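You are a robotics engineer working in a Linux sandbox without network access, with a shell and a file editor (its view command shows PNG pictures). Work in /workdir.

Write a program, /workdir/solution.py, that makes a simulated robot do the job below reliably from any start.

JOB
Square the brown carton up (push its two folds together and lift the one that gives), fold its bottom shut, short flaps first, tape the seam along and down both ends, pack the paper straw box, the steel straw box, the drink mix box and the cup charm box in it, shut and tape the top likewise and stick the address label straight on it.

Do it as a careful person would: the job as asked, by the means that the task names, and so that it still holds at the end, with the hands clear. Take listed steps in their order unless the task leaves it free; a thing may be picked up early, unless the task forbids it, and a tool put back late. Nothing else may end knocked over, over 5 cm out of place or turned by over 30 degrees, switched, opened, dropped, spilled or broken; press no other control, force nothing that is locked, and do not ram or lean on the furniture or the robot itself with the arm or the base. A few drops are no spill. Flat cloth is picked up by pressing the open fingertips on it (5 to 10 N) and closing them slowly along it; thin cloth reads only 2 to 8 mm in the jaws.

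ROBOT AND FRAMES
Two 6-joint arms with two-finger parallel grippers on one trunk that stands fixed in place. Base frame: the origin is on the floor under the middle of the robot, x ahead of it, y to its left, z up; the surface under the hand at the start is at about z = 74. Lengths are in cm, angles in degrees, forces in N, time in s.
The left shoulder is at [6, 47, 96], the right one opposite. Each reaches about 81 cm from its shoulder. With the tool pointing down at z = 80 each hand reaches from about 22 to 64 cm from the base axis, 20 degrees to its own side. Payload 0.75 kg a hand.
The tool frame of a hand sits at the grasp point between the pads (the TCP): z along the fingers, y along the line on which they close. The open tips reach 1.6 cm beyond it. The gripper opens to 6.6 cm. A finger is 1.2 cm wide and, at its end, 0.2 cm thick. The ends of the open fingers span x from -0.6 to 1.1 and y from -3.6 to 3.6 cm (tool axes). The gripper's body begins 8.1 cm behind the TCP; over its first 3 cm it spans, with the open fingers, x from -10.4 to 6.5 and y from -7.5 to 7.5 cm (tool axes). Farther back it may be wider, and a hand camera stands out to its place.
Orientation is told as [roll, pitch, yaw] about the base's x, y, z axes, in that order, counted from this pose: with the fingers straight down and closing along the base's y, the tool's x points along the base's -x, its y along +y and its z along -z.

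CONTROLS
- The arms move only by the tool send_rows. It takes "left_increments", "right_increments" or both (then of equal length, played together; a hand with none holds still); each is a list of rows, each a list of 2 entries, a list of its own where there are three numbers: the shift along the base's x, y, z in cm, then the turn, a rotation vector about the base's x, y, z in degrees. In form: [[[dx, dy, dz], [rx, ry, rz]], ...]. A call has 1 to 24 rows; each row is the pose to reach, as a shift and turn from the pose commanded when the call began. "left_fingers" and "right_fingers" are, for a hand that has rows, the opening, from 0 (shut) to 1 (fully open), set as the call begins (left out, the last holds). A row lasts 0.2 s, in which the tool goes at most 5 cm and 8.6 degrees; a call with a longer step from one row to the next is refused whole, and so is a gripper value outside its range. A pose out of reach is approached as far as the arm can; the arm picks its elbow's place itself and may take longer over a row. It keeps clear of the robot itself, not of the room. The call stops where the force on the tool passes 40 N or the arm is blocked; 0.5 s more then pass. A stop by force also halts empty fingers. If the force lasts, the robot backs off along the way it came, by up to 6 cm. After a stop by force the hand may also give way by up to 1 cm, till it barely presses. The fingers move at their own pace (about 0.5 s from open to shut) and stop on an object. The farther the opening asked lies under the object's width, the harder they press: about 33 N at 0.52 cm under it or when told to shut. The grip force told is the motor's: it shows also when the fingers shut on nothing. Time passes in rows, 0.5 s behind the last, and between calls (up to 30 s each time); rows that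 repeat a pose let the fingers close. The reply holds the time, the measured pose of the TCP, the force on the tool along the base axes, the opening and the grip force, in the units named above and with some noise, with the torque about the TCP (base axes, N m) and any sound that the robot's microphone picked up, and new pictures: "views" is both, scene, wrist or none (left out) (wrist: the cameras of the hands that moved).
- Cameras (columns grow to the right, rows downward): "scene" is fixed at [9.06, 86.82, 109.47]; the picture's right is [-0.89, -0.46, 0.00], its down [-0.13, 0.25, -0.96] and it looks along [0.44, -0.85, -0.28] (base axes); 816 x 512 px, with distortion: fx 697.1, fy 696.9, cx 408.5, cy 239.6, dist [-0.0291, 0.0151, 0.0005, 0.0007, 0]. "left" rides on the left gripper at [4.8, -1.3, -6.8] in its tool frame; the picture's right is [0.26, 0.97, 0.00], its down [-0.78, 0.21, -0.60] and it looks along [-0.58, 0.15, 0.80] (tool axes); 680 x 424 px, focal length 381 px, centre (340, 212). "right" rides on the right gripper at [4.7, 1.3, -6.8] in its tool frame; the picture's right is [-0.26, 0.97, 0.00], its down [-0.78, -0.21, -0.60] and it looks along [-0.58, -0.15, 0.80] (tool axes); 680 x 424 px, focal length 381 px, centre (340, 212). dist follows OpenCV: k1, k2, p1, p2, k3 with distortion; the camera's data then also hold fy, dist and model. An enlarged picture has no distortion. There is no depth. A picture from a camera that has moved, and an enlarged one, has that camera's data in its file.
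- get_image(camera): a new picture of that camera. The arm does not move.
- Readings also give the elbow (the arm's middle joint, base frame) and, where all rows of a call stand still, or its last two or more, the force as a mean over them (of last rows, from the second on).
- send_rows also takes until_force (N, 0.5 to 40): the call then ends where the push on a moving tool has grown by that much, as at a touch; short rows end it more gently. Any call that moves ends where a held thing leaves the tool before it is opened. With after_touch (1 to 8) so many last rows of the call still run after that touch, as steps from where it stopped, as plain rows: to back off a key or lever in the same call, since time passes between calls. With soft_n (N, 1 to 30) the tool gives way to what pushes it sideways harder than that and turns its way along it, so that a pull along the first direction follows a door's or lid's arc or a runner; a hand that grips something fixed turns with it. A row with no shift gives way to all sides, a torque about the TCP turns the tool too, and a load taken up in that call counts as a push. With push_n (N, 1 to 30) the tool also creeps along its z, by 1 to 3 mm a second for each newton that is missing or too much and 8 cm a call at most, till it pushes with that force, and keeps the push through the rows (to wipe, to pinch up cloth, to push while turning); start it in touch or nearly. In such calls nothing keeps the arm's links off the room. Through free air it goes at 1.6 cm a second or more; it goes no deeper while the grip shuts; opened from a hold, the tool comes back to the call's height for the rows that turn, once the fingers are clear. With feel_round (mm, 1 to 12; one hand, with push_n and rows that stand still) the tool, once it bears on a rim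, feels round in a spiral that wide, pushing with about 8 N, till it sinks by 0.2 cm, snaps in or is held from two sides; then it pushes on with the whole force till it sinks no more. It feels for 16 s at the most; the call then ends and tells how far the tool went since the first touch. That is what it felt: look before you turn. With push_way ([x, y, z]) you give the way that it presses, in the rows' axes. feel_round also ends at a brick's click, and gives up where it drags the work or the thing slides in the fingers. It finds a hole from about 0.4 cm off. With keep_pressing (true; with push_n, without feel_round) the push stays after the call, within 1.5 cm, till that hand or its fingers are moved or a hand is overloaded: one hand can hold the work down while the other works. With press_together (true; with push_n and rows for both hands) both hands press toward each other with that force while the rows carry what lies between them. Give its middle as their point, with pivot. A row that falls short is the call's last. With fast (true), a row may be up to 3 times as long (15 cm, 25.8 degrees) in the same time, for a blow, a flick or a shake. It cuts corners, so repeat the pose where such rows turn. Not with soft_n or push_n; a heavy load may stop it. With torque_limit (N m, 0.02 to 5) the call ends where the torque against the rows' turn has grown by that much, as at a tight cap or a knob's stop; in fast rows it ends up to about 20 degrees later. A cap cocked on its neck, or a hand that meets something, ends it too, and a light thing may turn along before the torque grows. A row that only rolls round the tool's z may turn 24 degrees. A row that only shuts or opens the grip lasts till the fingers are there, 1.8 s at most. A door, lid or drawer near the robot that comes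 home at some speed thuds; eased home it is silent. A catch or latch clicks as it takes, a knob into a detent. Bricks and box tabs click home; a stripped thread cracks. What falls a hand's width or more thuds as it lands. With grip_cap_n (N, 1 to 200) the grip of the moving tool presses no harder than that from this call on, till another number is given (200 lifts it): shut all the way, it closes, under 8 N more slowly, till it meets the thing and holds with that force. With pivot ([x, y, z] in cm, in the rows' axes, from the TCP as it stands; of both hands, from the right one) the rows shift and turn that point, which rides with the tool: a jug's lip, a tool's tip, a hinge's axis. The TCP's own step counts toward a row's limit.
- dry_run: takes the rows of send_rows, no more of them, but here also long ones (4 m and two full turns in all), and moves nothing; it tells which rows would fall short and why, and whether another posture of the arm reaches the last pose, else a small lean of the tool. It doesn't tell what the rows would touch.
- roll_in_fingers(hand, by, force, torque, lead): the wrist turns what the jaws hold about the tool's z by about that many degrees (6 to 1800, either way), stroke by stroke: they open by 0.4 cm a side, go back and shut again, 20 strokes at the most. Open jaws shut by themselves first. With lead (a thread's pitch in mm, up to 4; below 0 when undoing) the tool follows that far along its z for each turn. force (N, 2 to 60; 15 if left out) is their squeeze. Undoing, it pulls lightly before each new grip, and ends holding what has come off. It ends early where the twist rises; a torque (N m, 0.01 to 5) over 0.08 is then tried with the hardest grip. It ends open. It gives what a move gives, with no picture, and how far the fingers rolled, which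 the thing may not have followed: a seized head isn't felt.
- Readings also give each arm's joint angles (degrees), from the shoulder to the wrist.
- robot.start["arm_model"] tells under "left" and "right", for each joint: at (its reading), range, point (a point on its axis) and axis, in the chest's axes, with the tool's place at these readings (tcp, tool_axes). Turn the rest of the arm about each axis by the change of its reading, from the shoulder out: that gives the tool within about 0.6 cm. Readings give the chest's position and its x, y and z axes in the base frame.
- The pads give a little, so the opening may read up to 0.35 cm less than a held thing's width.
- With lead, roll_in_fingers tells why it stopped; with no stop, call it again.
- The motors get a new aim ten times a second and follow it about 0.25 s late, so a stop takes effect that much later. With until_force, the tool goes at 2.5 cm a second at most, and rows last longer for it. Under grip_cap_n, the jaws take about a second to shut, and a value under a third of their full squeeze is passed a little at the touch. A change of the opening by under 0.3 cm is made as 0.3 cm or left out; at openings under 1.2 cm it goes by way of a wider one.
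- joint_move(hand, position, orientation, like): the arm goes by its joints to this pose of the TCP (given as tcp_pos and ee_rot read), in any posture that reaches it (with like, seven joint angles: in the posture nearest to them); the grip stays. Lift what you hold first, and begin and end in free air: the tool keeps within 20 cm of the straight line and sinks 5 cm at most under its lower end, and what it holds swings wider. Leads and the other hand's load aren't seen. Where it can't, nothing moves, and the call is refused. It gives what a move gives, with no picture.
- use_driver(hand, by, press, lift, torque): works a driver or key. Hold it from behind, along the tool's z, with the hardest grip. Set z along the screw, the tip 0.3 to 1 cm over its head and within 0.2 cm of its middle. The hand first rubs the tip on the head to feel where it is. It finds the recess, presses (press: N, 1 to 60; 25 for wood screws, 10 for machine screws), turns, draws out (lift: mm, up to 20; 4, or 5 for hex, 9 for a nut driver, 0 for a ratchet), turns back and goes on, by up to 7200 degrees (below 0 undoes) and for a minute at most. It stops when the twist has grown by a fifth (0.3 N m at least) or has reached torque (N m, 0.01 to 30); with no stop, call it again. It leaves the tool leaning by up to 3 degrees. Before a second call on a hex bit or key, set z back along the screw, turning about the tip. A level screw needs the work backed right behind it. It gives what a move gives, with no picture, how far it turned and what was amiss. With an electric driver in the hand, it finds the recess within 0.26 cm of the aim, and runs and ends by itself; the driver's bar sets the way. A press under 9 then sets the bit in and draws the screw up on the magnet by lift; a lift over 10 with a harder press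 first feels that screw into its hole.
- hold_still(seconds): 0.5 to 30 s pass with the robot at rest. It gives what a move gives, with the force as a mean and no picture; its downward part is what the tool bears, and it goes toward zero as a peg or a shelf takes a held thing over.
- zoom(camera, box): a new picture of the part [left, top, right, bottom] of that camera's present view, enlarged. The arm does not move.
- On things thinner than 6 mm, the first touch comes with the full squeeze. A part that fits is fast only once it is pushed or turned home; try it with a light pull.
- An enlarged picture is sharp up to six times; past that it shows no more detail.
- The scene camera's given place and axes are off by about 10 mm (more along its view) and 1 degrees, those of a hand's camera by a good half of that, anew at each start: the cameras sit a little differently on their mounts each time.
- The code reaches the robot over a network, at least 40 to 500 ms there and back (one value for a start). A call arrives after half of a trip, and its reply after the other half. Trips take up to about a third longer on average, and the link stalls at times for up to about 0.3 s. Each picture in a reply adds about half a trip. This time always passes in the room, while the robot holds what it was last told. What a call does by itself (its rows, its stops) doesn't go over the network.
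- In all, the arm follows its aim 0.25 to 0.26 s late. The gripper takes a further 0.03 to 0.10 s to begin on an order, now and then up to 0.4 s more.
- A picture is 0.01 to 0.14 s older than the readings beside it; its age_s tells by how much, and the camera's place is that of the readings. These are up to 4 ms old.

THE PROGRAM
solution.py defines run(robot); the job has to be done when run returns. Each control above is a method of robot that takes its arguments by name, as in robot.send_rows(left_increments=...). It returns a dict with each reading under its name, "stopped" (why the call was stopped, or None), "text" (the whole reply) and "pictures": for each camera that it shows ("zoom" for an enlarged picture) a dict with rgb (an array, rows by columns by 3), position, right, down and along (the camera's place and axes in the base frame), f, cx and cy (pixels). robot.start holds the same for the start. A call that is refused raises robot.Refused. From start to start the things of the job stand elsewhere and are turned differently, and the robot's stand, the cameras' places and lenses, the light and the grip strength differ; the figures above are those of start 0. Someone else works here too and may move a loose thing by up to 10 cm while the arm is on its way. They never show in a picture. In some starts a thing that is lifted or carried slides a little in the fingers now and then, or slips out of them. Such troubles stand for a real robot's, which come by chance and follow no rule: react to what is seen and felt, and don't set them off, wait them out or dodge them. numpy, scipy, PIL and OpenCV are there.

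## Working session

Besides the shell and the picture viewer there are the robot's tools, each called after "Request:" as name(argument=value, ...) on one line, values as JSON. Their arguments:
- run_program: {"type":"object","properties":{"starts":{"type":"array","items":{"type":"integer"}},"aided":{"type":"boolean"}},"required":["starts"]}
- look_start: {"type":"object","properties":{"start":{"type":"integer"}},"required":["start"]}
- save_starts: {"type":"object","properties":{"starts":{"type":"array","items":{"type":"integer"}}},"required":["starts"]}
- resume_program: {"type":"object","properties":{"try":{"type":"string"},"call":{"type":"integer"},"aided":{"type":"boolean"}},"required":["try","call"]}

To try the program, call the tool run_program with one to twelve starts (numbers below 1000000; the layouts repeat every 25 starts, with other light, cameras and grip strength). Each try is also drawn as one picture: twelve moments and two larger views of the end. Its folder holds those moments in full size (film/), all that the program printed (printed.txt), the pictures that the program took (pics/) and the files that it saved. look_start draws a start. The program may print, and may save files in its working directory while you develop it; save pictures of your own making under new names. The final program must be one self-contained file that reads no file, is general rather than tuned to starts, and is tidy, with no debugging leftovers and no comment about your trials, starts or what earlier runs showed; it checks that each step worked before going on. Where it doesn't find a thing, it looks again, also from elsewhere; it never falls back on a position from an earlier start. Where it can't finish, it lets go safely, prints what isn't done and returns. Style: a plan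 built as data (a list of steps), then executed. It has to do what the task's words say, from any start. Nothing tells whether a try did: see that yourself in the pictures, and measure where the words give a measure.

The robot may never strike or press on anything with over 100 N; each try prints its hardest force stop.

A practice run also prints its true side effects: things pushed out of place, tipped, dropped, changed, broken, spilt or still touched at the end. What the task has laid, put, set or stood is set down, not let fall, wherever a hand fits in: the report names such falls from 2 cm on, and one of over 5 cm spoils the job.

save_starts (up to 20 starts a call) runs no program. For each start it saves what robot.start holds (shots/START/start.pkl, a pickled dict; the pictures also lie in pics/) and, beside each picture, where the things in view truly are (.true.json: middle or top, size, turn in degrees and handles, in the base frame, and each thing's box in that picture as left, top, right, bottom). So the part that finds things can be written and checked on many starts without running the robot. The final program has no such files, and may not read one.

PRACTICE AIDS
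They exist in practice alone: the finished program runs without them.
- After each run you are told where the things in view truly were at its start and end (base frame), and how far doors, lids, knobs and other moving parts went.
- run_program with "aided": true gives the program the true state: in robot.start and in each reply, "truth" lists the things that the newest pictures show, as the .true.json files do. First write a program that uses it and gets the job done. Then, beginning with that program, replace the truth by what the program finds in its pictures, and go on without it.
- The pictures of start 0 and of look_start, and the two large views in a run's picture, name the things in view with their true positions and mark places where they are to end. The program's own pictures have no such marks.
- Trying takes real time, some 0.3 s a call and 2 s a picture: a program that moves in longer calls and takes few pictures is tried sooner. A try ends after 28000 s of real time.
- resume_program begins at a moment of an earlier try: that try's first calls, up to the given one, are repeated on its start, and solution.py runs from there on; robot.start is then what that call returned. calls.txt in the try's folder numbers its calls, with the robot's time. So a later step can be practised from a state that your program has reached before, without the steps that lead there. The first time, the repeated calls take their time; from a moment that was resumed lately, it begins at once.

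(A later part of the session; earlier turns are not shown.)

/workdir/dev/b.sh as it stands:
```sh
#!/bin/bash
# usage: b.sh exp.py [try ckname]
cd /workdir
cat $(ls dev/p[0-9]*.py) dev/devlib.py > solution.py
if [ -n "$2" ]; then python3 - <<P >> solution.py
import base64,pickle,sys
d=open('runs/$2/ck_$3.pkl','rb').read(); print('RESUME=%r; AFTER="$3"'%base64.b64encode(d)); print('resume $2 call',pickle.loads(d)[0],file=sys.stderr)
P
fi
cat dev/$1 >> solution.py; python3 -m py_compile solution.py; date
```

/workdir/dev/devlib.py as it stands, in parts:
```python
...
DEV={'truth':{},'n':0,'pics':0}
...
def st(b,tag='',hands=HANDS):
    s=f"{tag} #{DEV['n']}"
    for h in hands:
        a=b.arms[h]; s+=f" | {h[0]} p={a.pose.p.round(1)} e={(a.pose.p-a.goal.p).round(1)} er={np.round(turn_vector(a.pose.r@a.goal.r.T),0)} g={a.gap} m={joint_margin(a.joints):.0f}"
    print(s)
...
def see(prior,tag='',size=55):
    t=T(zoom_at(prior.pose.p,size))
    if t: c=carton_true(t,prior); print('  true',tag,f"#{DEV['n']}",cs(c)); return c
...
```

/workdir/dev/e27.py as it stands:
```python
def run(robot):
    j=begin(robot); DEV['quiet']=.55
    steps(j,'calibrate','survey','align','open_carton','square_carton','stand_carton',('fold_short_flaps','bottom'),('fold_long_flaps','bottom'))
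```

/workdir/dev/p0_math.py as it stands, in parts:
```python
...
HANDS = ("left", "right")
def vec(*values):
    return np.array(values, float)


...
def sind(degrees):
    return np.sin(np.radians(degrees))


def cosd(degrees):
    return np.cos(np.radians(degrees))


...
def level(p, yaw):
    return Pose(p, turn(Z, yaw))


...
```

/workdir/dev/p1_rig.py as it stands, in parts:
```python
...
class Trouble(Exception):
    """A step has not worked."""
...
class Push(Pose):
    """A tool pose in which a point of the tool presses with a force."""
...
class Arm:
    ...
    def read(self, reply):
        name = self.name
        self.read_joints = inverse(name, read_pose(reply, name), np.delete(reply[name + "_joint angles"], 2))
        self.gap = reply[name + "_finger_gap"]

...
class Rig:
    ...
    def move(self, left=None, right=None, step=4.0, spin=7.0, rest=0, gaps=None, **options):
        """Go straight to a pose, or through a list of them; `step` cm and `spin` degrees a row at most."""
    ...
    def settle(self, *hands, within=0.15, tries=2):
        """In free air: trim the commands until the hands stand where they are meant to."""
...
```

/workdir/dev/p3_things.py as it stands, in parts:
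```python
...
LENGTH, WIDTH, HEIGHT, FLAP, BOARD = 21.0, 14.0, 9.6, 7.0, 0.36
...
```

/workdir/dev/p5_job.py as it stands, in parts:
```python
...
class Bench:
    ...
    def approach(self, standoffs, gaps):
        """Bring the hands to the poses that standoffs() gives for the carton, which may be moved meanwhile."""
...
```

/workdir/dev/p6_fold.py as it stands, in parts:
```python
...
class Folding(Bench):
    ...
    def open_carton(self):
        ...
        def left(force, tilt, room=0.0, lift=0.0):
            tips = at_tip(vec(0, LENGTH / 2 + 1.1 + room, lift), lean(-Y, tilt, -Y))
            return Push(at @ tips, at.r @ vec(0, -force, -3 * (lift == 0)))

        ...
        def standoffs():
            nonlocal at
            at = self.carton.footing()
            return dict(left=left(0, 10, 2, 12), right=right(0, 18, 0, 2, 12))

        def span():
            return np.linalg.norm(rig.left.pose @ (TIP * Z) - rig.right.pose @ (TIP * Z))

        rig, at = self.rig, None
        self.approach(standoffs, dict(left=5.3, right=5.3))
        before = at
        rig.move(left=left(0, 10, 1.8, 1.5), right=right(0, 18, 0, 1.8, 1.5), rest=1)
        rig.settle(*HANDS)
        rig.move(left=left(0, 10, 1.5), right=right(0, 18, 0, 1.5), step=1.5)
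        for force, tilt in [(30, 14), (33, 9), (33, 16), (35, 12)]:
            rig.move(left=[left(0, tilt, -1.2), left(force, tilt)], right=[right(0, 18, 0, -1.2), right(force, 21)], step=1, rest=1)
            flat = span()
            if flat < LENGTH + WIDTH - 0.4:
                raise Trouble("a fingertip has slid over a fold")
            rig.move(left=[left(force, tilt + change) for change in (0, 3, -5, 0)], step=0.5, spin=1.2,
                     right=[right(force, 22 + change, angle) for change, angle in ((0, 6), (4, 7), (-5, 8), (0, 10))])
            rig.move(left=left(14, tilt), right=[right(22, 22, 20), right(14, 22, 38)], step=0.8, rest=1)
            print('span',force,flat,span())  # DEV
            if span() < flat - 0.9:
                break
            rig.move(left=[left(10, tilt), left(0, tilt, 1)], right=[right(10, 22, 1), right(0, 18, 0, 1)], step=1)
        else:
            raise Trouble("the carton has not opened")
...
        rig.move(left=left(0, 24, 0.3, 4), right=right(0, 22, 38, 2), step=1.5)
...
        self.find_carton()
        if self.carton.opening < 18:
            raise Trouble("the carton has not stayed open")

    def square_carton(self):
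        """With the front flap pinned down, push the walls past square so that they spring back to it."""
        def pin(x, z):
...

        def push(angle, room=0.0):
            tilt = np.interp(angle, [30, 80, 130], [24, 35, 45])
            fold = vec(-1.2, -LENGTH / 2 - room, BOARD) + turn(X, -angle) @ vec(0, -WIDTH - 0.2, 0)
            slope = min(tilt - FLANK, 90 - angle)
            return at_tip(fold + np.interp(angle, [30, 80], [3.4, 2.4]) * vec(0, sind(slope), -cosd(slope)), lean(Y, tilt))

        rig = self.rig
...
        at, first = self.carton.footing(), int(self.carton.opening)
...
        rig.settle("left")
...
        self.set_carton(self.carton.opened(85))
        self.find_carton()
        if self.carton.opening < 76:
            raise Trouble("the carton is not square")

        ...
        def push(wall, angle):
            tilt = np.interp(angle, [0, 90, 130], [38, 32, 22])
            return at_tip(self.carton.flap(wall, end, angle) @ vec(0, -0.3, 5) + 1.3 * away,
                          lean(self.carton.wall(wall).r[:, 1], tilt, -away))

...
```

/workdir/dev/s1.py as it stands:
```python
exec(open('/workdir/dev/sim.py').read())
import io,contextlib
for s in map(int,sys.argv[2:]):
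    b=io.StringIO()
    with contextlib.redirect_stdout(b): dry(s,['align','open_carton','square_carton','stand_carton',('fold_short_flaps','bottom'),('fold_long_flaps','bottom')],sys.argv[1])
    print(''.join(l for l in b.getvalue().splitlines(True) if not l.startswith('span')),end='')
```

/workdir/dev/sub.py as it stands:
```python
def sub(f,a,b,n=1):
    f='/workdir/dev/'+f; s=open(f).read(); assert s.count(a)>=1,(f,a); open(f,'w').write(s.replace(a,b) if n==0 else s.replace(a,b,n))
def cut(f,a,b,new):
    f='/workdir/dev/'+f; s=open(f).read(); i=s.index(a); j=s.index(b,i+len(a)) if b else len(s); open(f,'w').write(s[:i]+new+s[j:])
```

```bash
cd /workdir && python3 - <<'E'
exec(open('/workdir/dev/sub.py').read())
f='p6_fold.py'
cut(f,'        rig, at = self.rig, None\n        self.approach(standoffs','        at = level((48.5','''        rig, at = self.rig, None
        self.approach(standoffs, dict(left=5.3, right=5.3))
        before = at
        for force, tilt, other in [(29, 12, 30), (32, 17, 34), (32, 10, 27), (33, 20, 33)]:
            rig.move(left=left(0, tilt, 1.7, 0.7), right=right(0, other, 0, 1.7, 0.7), rest=1)
            rig.settle(*HANDS)
            rig.move(left=[left(0, tilt, 1.2), left(0, tilt, -1), left(12, tilt, -0.6)],
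                     right=[right(0, other, 0, 1.2), right(0, other, 0, -1), right(12, other, 0, -0.6)], step=0.8, rest=1)
            flat = span()
            if flat < LENGTH + WIDTH + 0.1:
                raise Trouble("a fingertip has slid over a fold")
            rig.move(right=right(14, other, 9), step=0.5)
            rig.move(left=[left(force, tilt + change) for change in (0, 3, -3, 0)], step=0.5, spin=1.2,
                     right=[right(force, other + change, angle) for change, angle in ((0, 10), (3, 11), (-3, 12), (0, 14))])
            rig.move(left=left(14, tilt), right=[right(22, other - 3, 22), right(14, 22, 38)], step=0.8, rest=1)
            print('span',force,flat,span())  # DEV
            if span() < flat - 0.9:
                break
            rig.move(left=[left(10, tilt), left(0, tilt, 1, 0.2)], right=[right(10, other, 2), right(0, other, 0, 1, 0.2)], step=1)
        else:
            raise Trouble("the carton has not opened")
''')
sub(f,'right=right(0, 18, 0, 2, 12))','right=right(0, 24, 0, 2, 12))')
sub(f,'left(0, 24, 0.3, 4)','left(0, 22, 0.3, 5)')
E
python3 dev/s1.py 'open' 6 9 12 0;  dev/b.sh e27.py 065_start6 align
```

```text
6 ('open_carton',) TROUBLE the carton has not opened
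6 rows 868 flips ['stand_carton:l', 'fold_long_flaps_bottom:r'] 
    open_carton: l.finger/drink:0.1@85 l.finger/cup:0.5@193 r.rail/label:0.8@88
9 ('open_carton',) TROUBLE the carton has not opened
9 rows 904 flips ['fold_long_flaps_bottom:r'] 
    open_carton: r.rail/label:-0.2@84 l.finger/cup:0.7@189
12 ('open_carton',) TROUBLE the carton has not opened
12 rows 905 flips ['fold_long_flaps_bottom:r'] 
    open_carton: l.finger/cup:0.0@192 r.rail/label:0.5@84
0 ('open_carton',) TROUBLE the carton has not opened
0 rows 868 flips ['stand_carton:l', 'fold_long_flaps_bottom:r'] 
    open_carton: l.finger/cup:-0.0@194
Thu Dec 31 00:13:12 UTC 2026resume 065_start6 call 72
```

Request:
resume_program(try="065_start6", call=72, aided=true)

```text
start 6: the program ran to its end; ended at 227 s after 39 calls; force stops 0; side effects: none; picture: runs/072_start6/film.png
truly, at the start (base frame, cm): brown carton middle [46.4, 9.2, 74.2], turned -80.0 degrees; paper straw box middle [45.8, 50.0, 76.0], turned -7.0 degrees; brown carton inside top [42.3, 8.4, 81.3], turned -80.0 degrees; steel straw box middle [44.9, 42.8, 75.6], turned -7.0 degrees; drink mix box middle [49.2, 34.8, 76.2], turned -7.0 degrees; cup charm box middle [38.9, 36.1, 75.9], turned -7.0 degrees; address label middle [54.4, -22.0, 81.5], turned -90.0 degrees; red tape gun middle [44.9, -39.5, 76.9], turned 5.0 degrees; white goods tray middle [44.9, 42.7, 74.6], turned -97.0 degrees; brown carton left bottom flap middle [37.9, 11.2, 74.8], turned to 0.0 degrees (shut 90.0, open 0.0); brown carton left wall middle [45.8, 12.6, 74.8], turned to 2.0 degrees (shut 90.0, open 0.0); brown carton front bottom flap middle [38.2, 7.7, 74.2], turned to 0.0 degrees (shut 90.0, open 0.0); brown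 carton left top flap middle [53.7, 14.0, 74.8], turned to 0.0 degrees (shut 90.0, open 0.0); brown carton front top flap middle [54.7, 10.6, 74.2], turned to 0.0 degrees (shut 90.0, open 0.0)
truly, at the end (base frame, cm): brown carton middle [48.2, 13.7, 74.2], turned -89.0 degrees; paper straw box middle [45.8, 50.0, 76.0], turned -7.0 degrees; steel straw box middle [44.9, 42.8, 75.6], turned -7.0 degrees; drink mix box middle [49.2, 34.8, 76.2], turned -7.0 degrees; cup charm box middle [38.9, 36.1, 75.9], turned -7.0 degrees; address label middle [54.4, -22.0, 81.5], turned -90.0 degrees; brown carton back bottom flap middle [39.9, 9.9, 88.0], turned to 0.4 degrees (shut 90.0, open 0.0); brown carton back wall middle [48.3, 10.0, 88.1], turned to 105.3 degrees (shut 90.0, open 0.0); brown carton right bottom flap middle [40.4, 1.1, 81.1], turned to -0.1 degrees (shut 90.0, open 0.0); brown carton left bottom flap middle [40.1, 22.4, 81.2], turned to 0.4 degrees (shut 90.0, open 0.0); brown carton left wall middle [48.1, 22.6, 81.2], turned to 74.7 degrees (shut 90.0, open 0.0); brown carton right wall middle [48.4, 1.2, 81.1], turned to 74.7 degrees (shut 90.0, open 0.0); brown carton back top flap middle [56.7, 10.2, 88.1], turned to 0.0 degrees (shut 90.0, open 0.0); brown carton left top flap middle [56.1, 22.7, 81.2], turned to 0.0 degrees (shut 90.0, open 0.0); brown carton right top flap middle [56.4, 1.3, 81.1], turned to 0.0 degrees (shut 90.0, open 0.0); white goods tray middle [44.9, 42.7, 74.6], turned -97.0 degrees
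truly, parts that move: brown carton left bottom flap turns from 90 (shut) to 0 (open) degrees: 0 at the start, 0 to 0.4 on the way, 0.4 at the end; brown carton left wall turns from 90 (shut) to 0 (open) degrees: 2 at the start, 2 to 130.9 on the way, 74.7 at the end; brown carton front bottom flap turns from 90 (shut) to 0 (open) degrees: 0 at the start, 0 to 0 on the way, -0 at the end; brown carton left top flap turns from 90 (shut) to 0 (open) degrees: 0 at the start, 0 to 0 on the way, 0 at the end; brown carton front top flap turns from 90 (shut) to 0 (open) degrees: 0 at the start, 0 to 0.1 on the way, 0 at the end; brown carton right bottom flap turns from 90 (shut) to 0 (open) degrees: -0.1 at the start, -0.1 to -0.1 on the way, -0.1 at the end; brown carton back bottom flap turns from 90 (shut) to 0 (open) degrees: 0.4 at the start, 0.4 to 0.4 on the way, 0.4 at the end; brown carton right wall turns from 90 (shut) to 0 (open) degrees: 2 at the start, 2 to 130.9 on the way, 74.7 at the end
== open_carton
span 29 36.1251463670513 33.82551113394236
carton #92 sup=0.85 p=[48.5  8.  77.9] yaw=91 ez=0.00 o=30  ERR=[0.2 0.3 0. ][-0.  0.  0.] o0 
== square_carton
carton #110 sup=0.74 p=[48.3 12.2 81.1] yaw=91 ez=0.00 o=76  ERR=[ 0.   0.3 -0. ][ 0. -0. -0.] o1 
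TROUBLE the carton is not square
  true end #111 p=[48.3 11.9 81.2] yaw=91 ez=-0.00 o=75
```

```bash
cd /workdir && python3 - <<'E'
exec(open('/workdir/dev/sub.py').read())
f='p6_fold.py'
sub(f,'''        rig.move(right=[at @ push(angle, -0.8) for angle in range(first, 138, 5)], step=1.5, rest=12)
        rig.move(right=[at @ push(angle) for angle in range(135, 65, -10)], step=2)
''','''        rig.move(right=[Push(at @ push(angle), at.r @ vec(0, sind(angle), cosd(angle)) * angle / 18)
                        for angle in np.linspace(first, 137, 22)], step=1.5, rest=15)
        see(self.carton,'peak'); st(rig)  # TMP
        rig.move(right=[at @ push(angle) for angle in range(132, 68, -4)], step=1.2)
        see(self.carton,'back')  # TMP
''')
sub(f,'np.interp(angle, [30, 80], [3.4, 2.4])','np.interp(angle, [30, 80], [3.4, 2.8])')
sub(f,'self.carton.opening < 76','self.carton.opening < 78')
E
dev/b.sh e27.py 072_start6 open_carton; sed -i '/# TMP/d' dev/p6_fold.py
```

```text
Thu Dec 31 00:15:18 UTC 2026resume 072_start6 call 92
```

Request:
resume_program(try="072_start6", call=92, aided=true)

```text
start 6: the program ran to its end; ended at 337 s after 65 calls; force stops 0; side effects: none; picture: runs/073_start6/film.png
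truly, at the start (base frame, cm): brown carton middle [46.4, 9.2, 74.2], turned -80.0 degrees; paper straw box middle [45.8, 50.0, 76.0], turned -7.0 degrees; brown carton inside top [42.3, 8.4, 81.3], turned -80.0 degrees; steel straw box middle [44.9, 42.8, 75.6], turned -7.0 degrees; drink mix box middle [49.2, 34.8, 76.2], turned -7.0 degrees; cup charm box middle [38.9, 36.1, 75.9], turned -7.0 degrees; address label middle [54.4, -22.0, 81.5], turned -90.0 degrees; red tape gun middle [44.9, -39.5, 76.9], turned 5.0 degrees; white goods tray middle [44.9, 42.7, 74.6], turned -97.0 degrees; brown carton left bottom flap middle [37.9, 11.2, 74.8], turned to 0.0 degrees (shut 90.0, open 0.0); brown carton left wall middle [45.8, 12.6, 74.8], turned to 2.0 degrees (shut 90.0, open 0.0); brown carton front bottom flap middle [38.2, 7.7, 74.2], turned to 0.0 degrees (shut 90.0, open 0.0); brown carton left top flap middle [53.7, 14.0, 74.8], turned to 0.0 degrees (shut 90.0, open 0.0); brown carton front top flap middle [54.7, 10.6, 74.2], turned to 0.0 degrees (shut 90.0, open 0.0)
truly, at the end (base frame, cm): brown carton middle [36.8, -9.5, 85.9], turned -18.0 degrees; paper straw box middle [45.8, 50.0, 76.0], turned -7.0 degrees; steel straw box middle [44.9, 42.8, 75.6], turned -7.0 degrees; drink mix box middle [49.2, 34.8, 76.2], turned -7.0 degrees; cup charm box middle [38.9, 36.1, 75.9], turned -7.0 degrees; address label middle [54.4, -22.0, 81.5], turned -90.0 degrees; brown carton front bottom flap middle [36.8, -9.5, 94.3], turned to -0.3 degrees (shut 90.0, open 0.0); brown carton left bottom flap middle [32.1, -1.3, 93.9], turned to 1.3 degrees (shut 90.0, open 0.0); brown carton back bottom flap middle [47.4, 0.2, 94.3], turned to -0.6 degrees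 (shut 90.0, open 0.0); brown carton right bottom flap middle [52.1, -8.0, 93.9], turned to 1.3 degrees (shut 90.0, open 0.0); brown carton left wall middle [32.0, -1.2, 85.9], turned to 59.5 degrees (shut 90.0, open 0.0); brown carton back wall middle [47.4, 0.1, 85.9], turned to 120.5 degrees (shut 90.0, open 0.0); red tape gun middle [44.9, -39.5, 76.9], turned 5.0 degrees; brown carton right wall middle [52.2, -8.1, 85.9], turned to 59.5 degrees (shut 90.0, open 0.0); brown carton front top flap middle [36.8, -9.5, 77.5], turned to -0.6 degrees (shut 90.0, open 0.0); label feeder middle [57.0, -22.0, 77.7], turned -90.0 degrees
truly, parts that move: brown carton left bottom flap turns from 90 (shut) to 0 (open) degrees: 0 at the start, 0 to 1.8 on the way, 1.3 at the end; brown carton left wall turns from 90 (shut) to 0 (open) degrees: 2 at the start, 2 to 135 on the way, 59.5 at the end; brown carton front bottom flap turns from 90 (shut) to 0 (open) degrees: 0 at the start, -0.7 to 0 on the way, -0.3 at the end; brown carton left top flap turns from 90 (shut) to 0 (open) degrees: 0 at the start, 0 to 0 on the way, 0 at the end; brown carton front top flap turns from 90 (shut) to 0 (open) degrees: 0 at the start, -0.7 to 0.1 on the way, -0.6 at the end; brown carton right bottom flap turns from 90 (shut) to 0 (open) degrees: -0.1 at the start, -0.1 to 1.5 on the way, 1.3 at the end; brown carton back bottom flap turns from 90 (shut) to 0 (open) degrees: 0.4 at the start, -1.2 to 0.4 on the way, -0.6 at the end; brown carton right wall turns from 90 (shut) to 0 (open) degrees: 2 at the start, 2 to 135 on the way, 59.5 at the end
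== square_carton
  true peak #104 p=[48.2 18.6 79.3] yaw=91 ez=-0.00 o=135 
 #104 | l p=[37.3 11.5 76.1] e=[ 0.2 -0.4  0.2] er=[-1.  0. -0.] g=0.8 m=31 | r p=[47.4 10.6 83.7] e=[ 0.1 -0.1  0.4] er=[-0. -0.  0.] g=4.03 m=-1
  true back #106 p=[48.2 13.4 81.3] yaw=91 ez=-0.00 o=87 
carton #112 sup=0.79 p=[48.3 13.8 81.3] yaw=91 ez=0.00 o=87  ERR=[ 0.   0.4 -0. ][-0.  0.  0.] o-0 
== stand_carton
carton #133 sup=0.73 p=[39.2 -3.4 85.8] yaw=89 ez=-1.00 o=75  ERR=[ 0.3  0.2 -0.1][ 0. -0. -1.] o3 
== fold_short_flaps bottom
carton #148 sup=0.15 p=[39.9 -4.4 85.8] yaw=136 ez=-1.00 o=77 b=0,55,0,22 ERR=[-2.2  0.2 -0.1][ -0.   0. -26.] o17 lb54 rb21
carton #152 sup=0.15 p=[39.9 -4.4 85.8] yaw=136 ez=-1.00 o=77 b=0,55,0,22 ERR=[-2.2  0.2 -0.1][ -0.   0. -26.] o17 lb54 rb21
carton #156 sup=0.16 p=[41.  -5.7 85.8] yaw=143 ez=-1.00 o=75 b=0,12,0,13 ERR=[-1.1 -1.  -0.1][  0.   0. -19.] o15 lb10 rb12
TROUBLE the carton was not found
  true end #157 p=[42.1 -4.7 85.9] yaw=162 ez=-1.00 o=60
```

```bash
cd /workdir; wc -l dev/p*.py; cat dev/p6_fold.py; ls runs/073_start6 runs/073_start6/film; cat runs/073_start6/printed.txt | tail -60
```

```text
  152 dev/p0_math.py
  242 dev/p1_rig.py
  232 dev/p2_sight.py
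  126 dev/p3_things.py
  108 dev/p4_eyes.py
  111 dev/p5_job.py
  209 dev/p6_fold.py
    1 dev/p9_tmp.py
 1181 total


# ---------------------------------------------------------------- squaring and folding the carton

RIGHT_FOLD = -LENGTH / 2 - WIDTH


class Folding(Bench):
    """The steps that give the carton its shape."""

    def work_place(self, y, z, axes):
        """Where the standing carton is worked on: in reach of both arms, short of the label's feeder."""
        return Pose((np.clip(self.label.p[0] - 15, 36.5, 39), y, TABLE + z), axes)

    def align(self):
        """Slide the flat carton, caged by its bottom flaps, square to the robot and away from the feeder."""
        def cage(at, room, height, force=0):
            left = at_tip(vec(-8.3, LENGTH / 2 - BOARD + 0.7 + room, height), lean(-Y, 4))
            right = at_tip(vec(-8.3, RIGHT_FOLD + BOARD - 0.7 - room, height), lean(X, 16, -Y))
            down = -1.0 * Z * (height == 0)
            return dict(left=Push(at @ left, down - force * at.r[:, 1]), right=Push(at @ right, down + force * at.r[:, 1]))

        rig, goods = self.rig, min(pose.p[1] for pose in self.goods.values())
        goal = level((np.clip(self.label.p[0] - 14, 39, 44), min(self.label.p[1] + 37.5, goods - 19.5), TABLE), 0)
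        for _ in range(3):
            if np.all(goal.gap(self.carton.footing()) < vec(2, 5)):
                return
            self.approach(lambda: cage(self.carton.footing(), 1.5, 13), dict(left=5.3, right=0))
            footing = self.carton.footing()
            rig.move(**cage(footing, 1.5, 2), rest=1)
            rig.settle(*HANDS)
            rig.move(**cage(footing, 1.5, 0), step=1.5)
            rig.move(**cage(footing, 0, 0, 8), step=1)
            rig.move(**cage(goal, 0, 0, 8), step=1, spin=2.5, rest=2)
            rig.move(**cage(goal, 1.2, 1), step=1.5)
            rig.move(**cage(goal, 1.5, 13))
            self.set_carton(self.carton.moved(goal @ footing.inv() @ self.carton.pose))
            self.find_carton()
        raise Trouble("the flat carton does not slide into place")

    def open_carton(self):
        """Push the two folds together and lift the right one, which gives once the fingers lie flush on the folds."""
        def left(force, tilt, room=0.0, lift=0.0):
            tips = at_tip(vec(0, LENGTH / 2 + 1.1 + room, lift), lean(-Y, tilt, -Y))
            return Push(at @ tips, at.r @ vec(0, -force, -3 * (lift == 0)))

        def right(force, tilt, angle=0.0, room=0.0, lift=0.0):
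            fold = vec(0, -LENGTH / 2, lift + 1.1 * sind(tilt)) + turn(X, -angle) @ vec(0, -WIDTH - 0.2 - room, 0)
            return Push(at @ at_tip(fold, lean(Y, tilt)), at.r @ vec(0, force, -3 * (angle == lift == 0)))

        def standoffs():
            nonlocal at
            at = self.carton.footing()
            return dict(left=left(0, 10, 2, 12), right=right(0, 24, 0, 2, 12))

        def span():
            return np.linalg.norm(rig.left.pose @ (TIP * Z) - rig.right.pose @ (TIP * Z))

        rig, at = self.rig, None
        self.approach(standoffs, dict(left=5.3, right=5.3))
        before = at
        for force, tilt, other in [(29, 12, 30), (32, 17, 34), (32, 10, 27), (33, 20, 33)]:
            rig.move(left=left(0, tilt, 1.7, 0.7), right=right(0, other, 0, 1.7, 0.7), rest=1)
            rig.settle(*HANDS)
            rig.move(left=[left(0, tilt, 1.2), left(0, tilt, -1), left(12, tilt, -0.6)],
                     right=[right(0, other, 0, 1.2), right(0, other, 0, -1), right(12, other, 0, -0.6)], step=0.8, rest=1)
            flat = span()
            if flat < LENGTH + WIDTH + 0.1:
                raise Trouble("a fingertip has slid over a fold")
            rig.move(right=right(14, other, 9), step=0.5)
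            rig.move(left=[left(force, tilt + change) for change in (0, 3, -3, 0)], step=0.5, spin=1.2,
                     right=[right(force, other + change, angle) for change, angle in ((0, 10), (3, 11), (-3, 12), (0, 14))])
            rig.move(left=left(14, tilt), right=[right(22, other - 3, 22), right(14, 22, 38)], step=0.8, rest=1)
            print('span',force,flat,span())  # DEV
            if span() < flat - 0.9:
                break
            rig.move(left=[left(10, tilt), left(0, tilt, 1, 0.2)], right=[right(10, other, 2), right(0, other, 0, 1, 0.2)], step=1)
        else:
            raise Trouble("the carton has not opened")
        at = level((48.5, min(at.p[1], max(self.label.p[1] + 35, 6)), TABLE), 0)
        rig.move(left=left(11, 30, 0, 0.1), right=right(11, 22, 55, 0, -1), step=1.5, spin=4)
        rig.move(right=[right(11, 22, angle, 0, -1.5) for angle in (65, 74)], step=1.5, rest=8)
        rig.move(left=left(0, 22, 0.3, 5), right=right(0, 22, 38, 2), step=1.5)
        rig.move(left=left(0, 20, 3.5, 17), right=right(0, 22, 38, 2.5, 10))
        self.set_carton(self.carton.moved(at @ before.inv() @ self.carton.pose).opened(30))
        self.find_carton()
        if self.carton.opening < 18:
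            raise Trouble("the carton has not stayed open")

    def square_carton(self):
        """With the front flap pinned down, push the walls past square so that they spring back to it."""
        def pin(x, z):
            return at_tip(vec(x, -2.2, z), lean(turn(Z, -9) @ X, 49))

        def push(angle, room=0.0):
            tilt = np.interp(angle, [30, 80, 130], [24, 35, 45])
            fold = vec(-1.2, -LENGTH / 2 - room, BOARD) + turn(X, -angle) @ vec(0, -WIDTH - 0.2, 0)
            slope = min(tilt - FLANK, 90 - angle)
            return at_tip(fold + np.interp(angle, [30, 80], [3.4, 2.8]) * vec(0, sind(slope), -cosd(slope)), lean(Y, tilt))

        rig = self.rig
        self.approach(lambda: dict(left=self.carton.footing() @ pin(-13, 16),
                                   right=self.carton.footing() @ push(self.carton.opening, 1.8) + 14 * Z), dict(left=0.8, right=4))
        at, first = self.carton.footing(), int(self.carton.opening)
        rig.move(left=at @ pin(-12.8, 2.2), right=at @ push(first, 1.8), rest=1)
        rig.settle("left")
        rig.move(left=[at @ pin(-10.2, 1.6), Push(at @ pin(-10.2, 0.8), -14 * Z)], step=1.5, rest=1)
        rig.move(right=[Push(at @ push(angle), at.r @ vec(0, sind(angle), cosd(angle)) * angle / 18)
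                        for angle in np.linspace(first, 137, 22)], step=1.5, rest=15)
        rig.move(right=[at @ push(angle) for angle in range(132, 68, -4)], step=1.2)
        rig.move(left=[at @ pin(-10.2, 1.6), at @ pin(-13, 2.5), at @ pin(-13.5, 17)], right=at @ push(70, 3) + 9 * Z, step=2.5)
        self.set_carton(self.carton.opened(85))
        self.find_carton()
        if self.carton.opening < 78:
            raise Trouble("the carton is not square")

    def stand_carton(self):
        """Take the lying carton by its upper bottom flap and stand it on its top flaps."""
        def pinch(back=0, lift=0, dip=0.25):
            flap, side = self.carton.flap("back", "bottom"), self.carton.pose.r[:, 0]
            axes = aim(-flap.r[:, 2] - 0.8 * side - dip * Z, -flap.r[:, 2] - dip * Z)
            return Pose(flap @ vec(0, 0, 6) + side - back * axes[:, 2] + lift * Z, axes)

        rig = self.rig
        self.approach(lambda: dict(left=pinch(5, 10)), dict(left=4.5))
        rig.travel(right=PARK["right"])
        rig.move(left=pinch(4.2), rest=1)
        rig.settle("left")
        rig.move(left=[pinch(), pinch(dip=0)], step=2, rest=1)
        rig.grip(left=0)
        if rig.left.gap < 0.1:
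            raise Trouble("the flap is not between the fingers")
        hold = self.carton.pose.inv() @ pinch(dip=0)
        goal = self.work_place(-5, HEIGHT / 2 + FLAP, np.column_stack([Y, X, -Z]))
        rig.move(left=sweep("left", rig.left.joints, hold, self.carton.pose + 8 * Z, goal + 2.5 * Z), step=2, spin=7.5)
        rig.move(left=(goal - 0.4 * Z) @ hold, step=1, rest=1)
        rig.grip(left=4)
        rig.move(left=rig.left.goal @ Pose(-7 * Z))
        self.set_carton(self.carton.moved(goal))
        self.find_carton()

    def fold_short_flaps(self, end):
        """Push both at once, so that the carton stays, and far past level, since they spring back."""
        def push(wall, angle):
            tilt = np.interp(angle, [0, 90, 130], [38, 32, 22])
            return at_tip(self.carton.flap(wall, end, angle) @ vec(0, -0.3, 5) + 1.3 * away,
                          lean(self.carton.wall(wall).r[:, 1], tilt, -away))

        def both(angles, lift=0):
            return {hand: [push(wall, angle) + lift * Z for angle in angles] for hand, wall in zip(HANDS, walls)}

        rig, flaps = self.rig, [(wall, end) for wall in SHORT]
        walls, away = self.carton.sides()[:2], self.carton.upright().r[:, 0]
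        first = min(self.carton.flaps[flap] for flap in flaps) - 25
        self.approach(lambda: both([min(first, 0)], 10), dict(left=0, right=0))
        rig.move(**both([first]), rest=1)
        rig.settle(*HANDS)
        rig.move(**both(np.linspace(first, 150, 18)), step=1.5, rest=15)
        rig.move(**both(range(150, 59, -10)), step=2)
        rig.move(**both([50], 8))
        self.set_carton(self.carton.bent(dict.fromkeys(flaps, 78)))
        self.find_carton(flaps)
        if min(self.carton.flaps[flap] for flap in flaps) < 65:
            raise Trouble("a short flap has sprung back")

    def fold_long_flaps(self, end):
        """One hand holds the short flaps under while the other turns the near flap over them; then the far flap."""
        def pinch(hand, angle, back=0):
            flap, side = self.carton.flap(walls[hand], end, angle), SIDE[hand] * self.carton.upright().r[:, 1]
            axes = aim(-side - 0.25 * flap.r[:, 2], -flap.r[:, 2])
            return Pose(flap @ vec(0, 0, 4.6) + 9.8 * side - back * axes[:, 2], axes)

        def wedge(depth):
            top = self.carton.upright()
            return at_tip(top @ vec(2.3, 0, HEIGHT / 2 - BOARD / 2 - depth), aim(-Z, -top.r[:, 0]))

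        def take(hand):
            rig.move(**{hand: pinch(hand, first[hand], 4)}, rest=1)
            rig.settle(hand)
            rig.move(**{hand: pinch(hand, first[hand])}, step=2, rest=1)
            rig.grip(**{hand: 0})
            if rig.arms[hand].gap < 0.1:
                raise Trouble("a long flap is not between the fingers")

        def roll(hand, low, high):
            return [pinch(hand, angle) for angle in np.linspace(low, high, 10)]

        rig, walls = self.rig, dict(zip(HANDS, self.carton.sides()[2:]))
        first = {hand: self.carton.flaps[wall, end] for hand, wall in walls.items()}
        self.approach(lambda: dict(left=[pinch("left", first["left"], 9) + 5 * Z] + roll("left", 0, 80), right=wedge(-10) - 5 * Y),
                      dict(left=3.5))
        take("left")
        rig.move(right=wedge(-6), rest=1)
        rig.settle("right")
        rig.move(right=wedge(1.5), step=1.5, rest=1)
        rig.move(left=roll("left", first["left"], 50), rest=1)
        rig.move(right=[wedge(-5), wedge(-10) - 5 * Y], step=2)
        rig.move(left=roll("left", 50, 75))
        rig.travel(right=[pinch("right", first["right"], 8) + 4 * Z] + roll("right", 0, 80), gaps=dict(right=3.5))
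        take("right")
        rig.move(right=roll("right", first["right"], 75), rest=12)
        rig.move(**{hand: roll(hand, 70, 45) for hand in HANDS})
        rig.grip(left=3, right=3)
        rig.move(**{hand: pinch(hand, 45, 6) for hand in HANDS}, step=2)
        flaps = [(wall, end) for wall in LONG]
        self.set_carton(self.carton.bent({**dict.fromkeys(flaps, 42), **{(wall, end): 85 for wall in SHORT}}))
        self.find_carton(flaps)
        if min(self.carton.flaps[flap] for flap in flaps) < 28:
            raise Trouble("a long flap is not over the short ones")
runs/073_start6:
calls.txt
ck_square_carton.pkl
ck_stand_carton.pkl
film
film.png
pics
printed.txt
solution.py
v0096_001_glance.jpg
v0096_002_glance.jpg
v0096_glance.pkl
v0112_003_carton.jpg
v0112_004_carton.jpg
v0112_carton.pkl
v0117_005_glance.jpg
v0117_006_glance.jpg
v0117_glance.pkl
v0133_007_carton.jpg
v0133_008_carton.jpg
v0133_carton.pkl
v0136_009_glance.jpg
v0136_010_glance.jpg
v0136_glance.pkl
v0148_011_carton.jpg
v0148_012_carton.jpg
v0148_carton.pkl
v0152_013_carton.jpg
v0152_014_carton.jpg
v0152_015_carton.jpg
v0152_016_carton.jpg
v0152_carton.pkl
v0156_017_carton.jpg
v0156_018_carton.jpg
v0156_019_carton.jpg
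v0156_020_carton.jpg
v0156_021_carton.jpg
v0156_022_carton.jpg
v0156_carton.pkl

runs/073_start6/film:
00_150s.png
01_158s.png
02_178s.png
03_192s.png
04_206s.png
05_232s.png
06_245s.png
07_272s.png
08_287s.png
09_302s.png
10_337s.png
11_337s.png
== square_carton
  true peak #104 p=[48.2 18.6 79.3] yaw=91 ez=-0.00 o=135 
 #104 | l p=[37.3 11.5 76.1] e=[ 0.2 -0.4  0.2] er=[-1.  0. -0.] g=0.8 m=31 | r p=[47.4 10.6 83.7] e=[ 0.1 -0.1  0.4] er=[-0. -0.  0.] g=4.03 m=-1
  true back #106 p=[48.2 13.4 81.3] yaw=91 ez=-0.00 o=87 
carton #112 sup=0.79 p=[48.3 13.8 81.3] yaw=91 ez=0.00 o=87  ERR=[ 0.   0.4 -0. ][-0.  0.  0.] o-0 
== stand_carton
carton #133 sup=0.73 p=[39.2 -3.4 85.8] yaw=89 ez=-1.00 o=75  ERR=[ 0.3  0.2 -0.1][ 0. -0. -1.] o3 
== fold_short_flaps bottom
carton #148 sup=0.15 p=[39.9 -4.4 85.8] yaw=136 ez=-1.00 o=77 b=0,55,0,22 ERR=[-2.2  0.2 -0.1][ -0.   0. -26.] o17 lb54 rb21
carton #152 sup=0.15 p=[39.9 -4.4 85.8] yaw=136 ez=-1.00 o=77 b=0,55,0,22 ERR=[-2.2  0.2 -0.1][ -0.   0. -26.] o17 lb54 rb21
carton #156 sup=0.16 p=[41.  -5.7 85.8] yaw=143 ez=-1.00 o=75 b=0,12,0,13 ERR=[-1.1 -1.  -0.1][  0.   0. -19.] o15 lb10 rb12
TROUBLE the carton was not found
  true end #157 p=[42.1 -4.7 85.9] yaw=162 ez=-1.00 o=60 
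```

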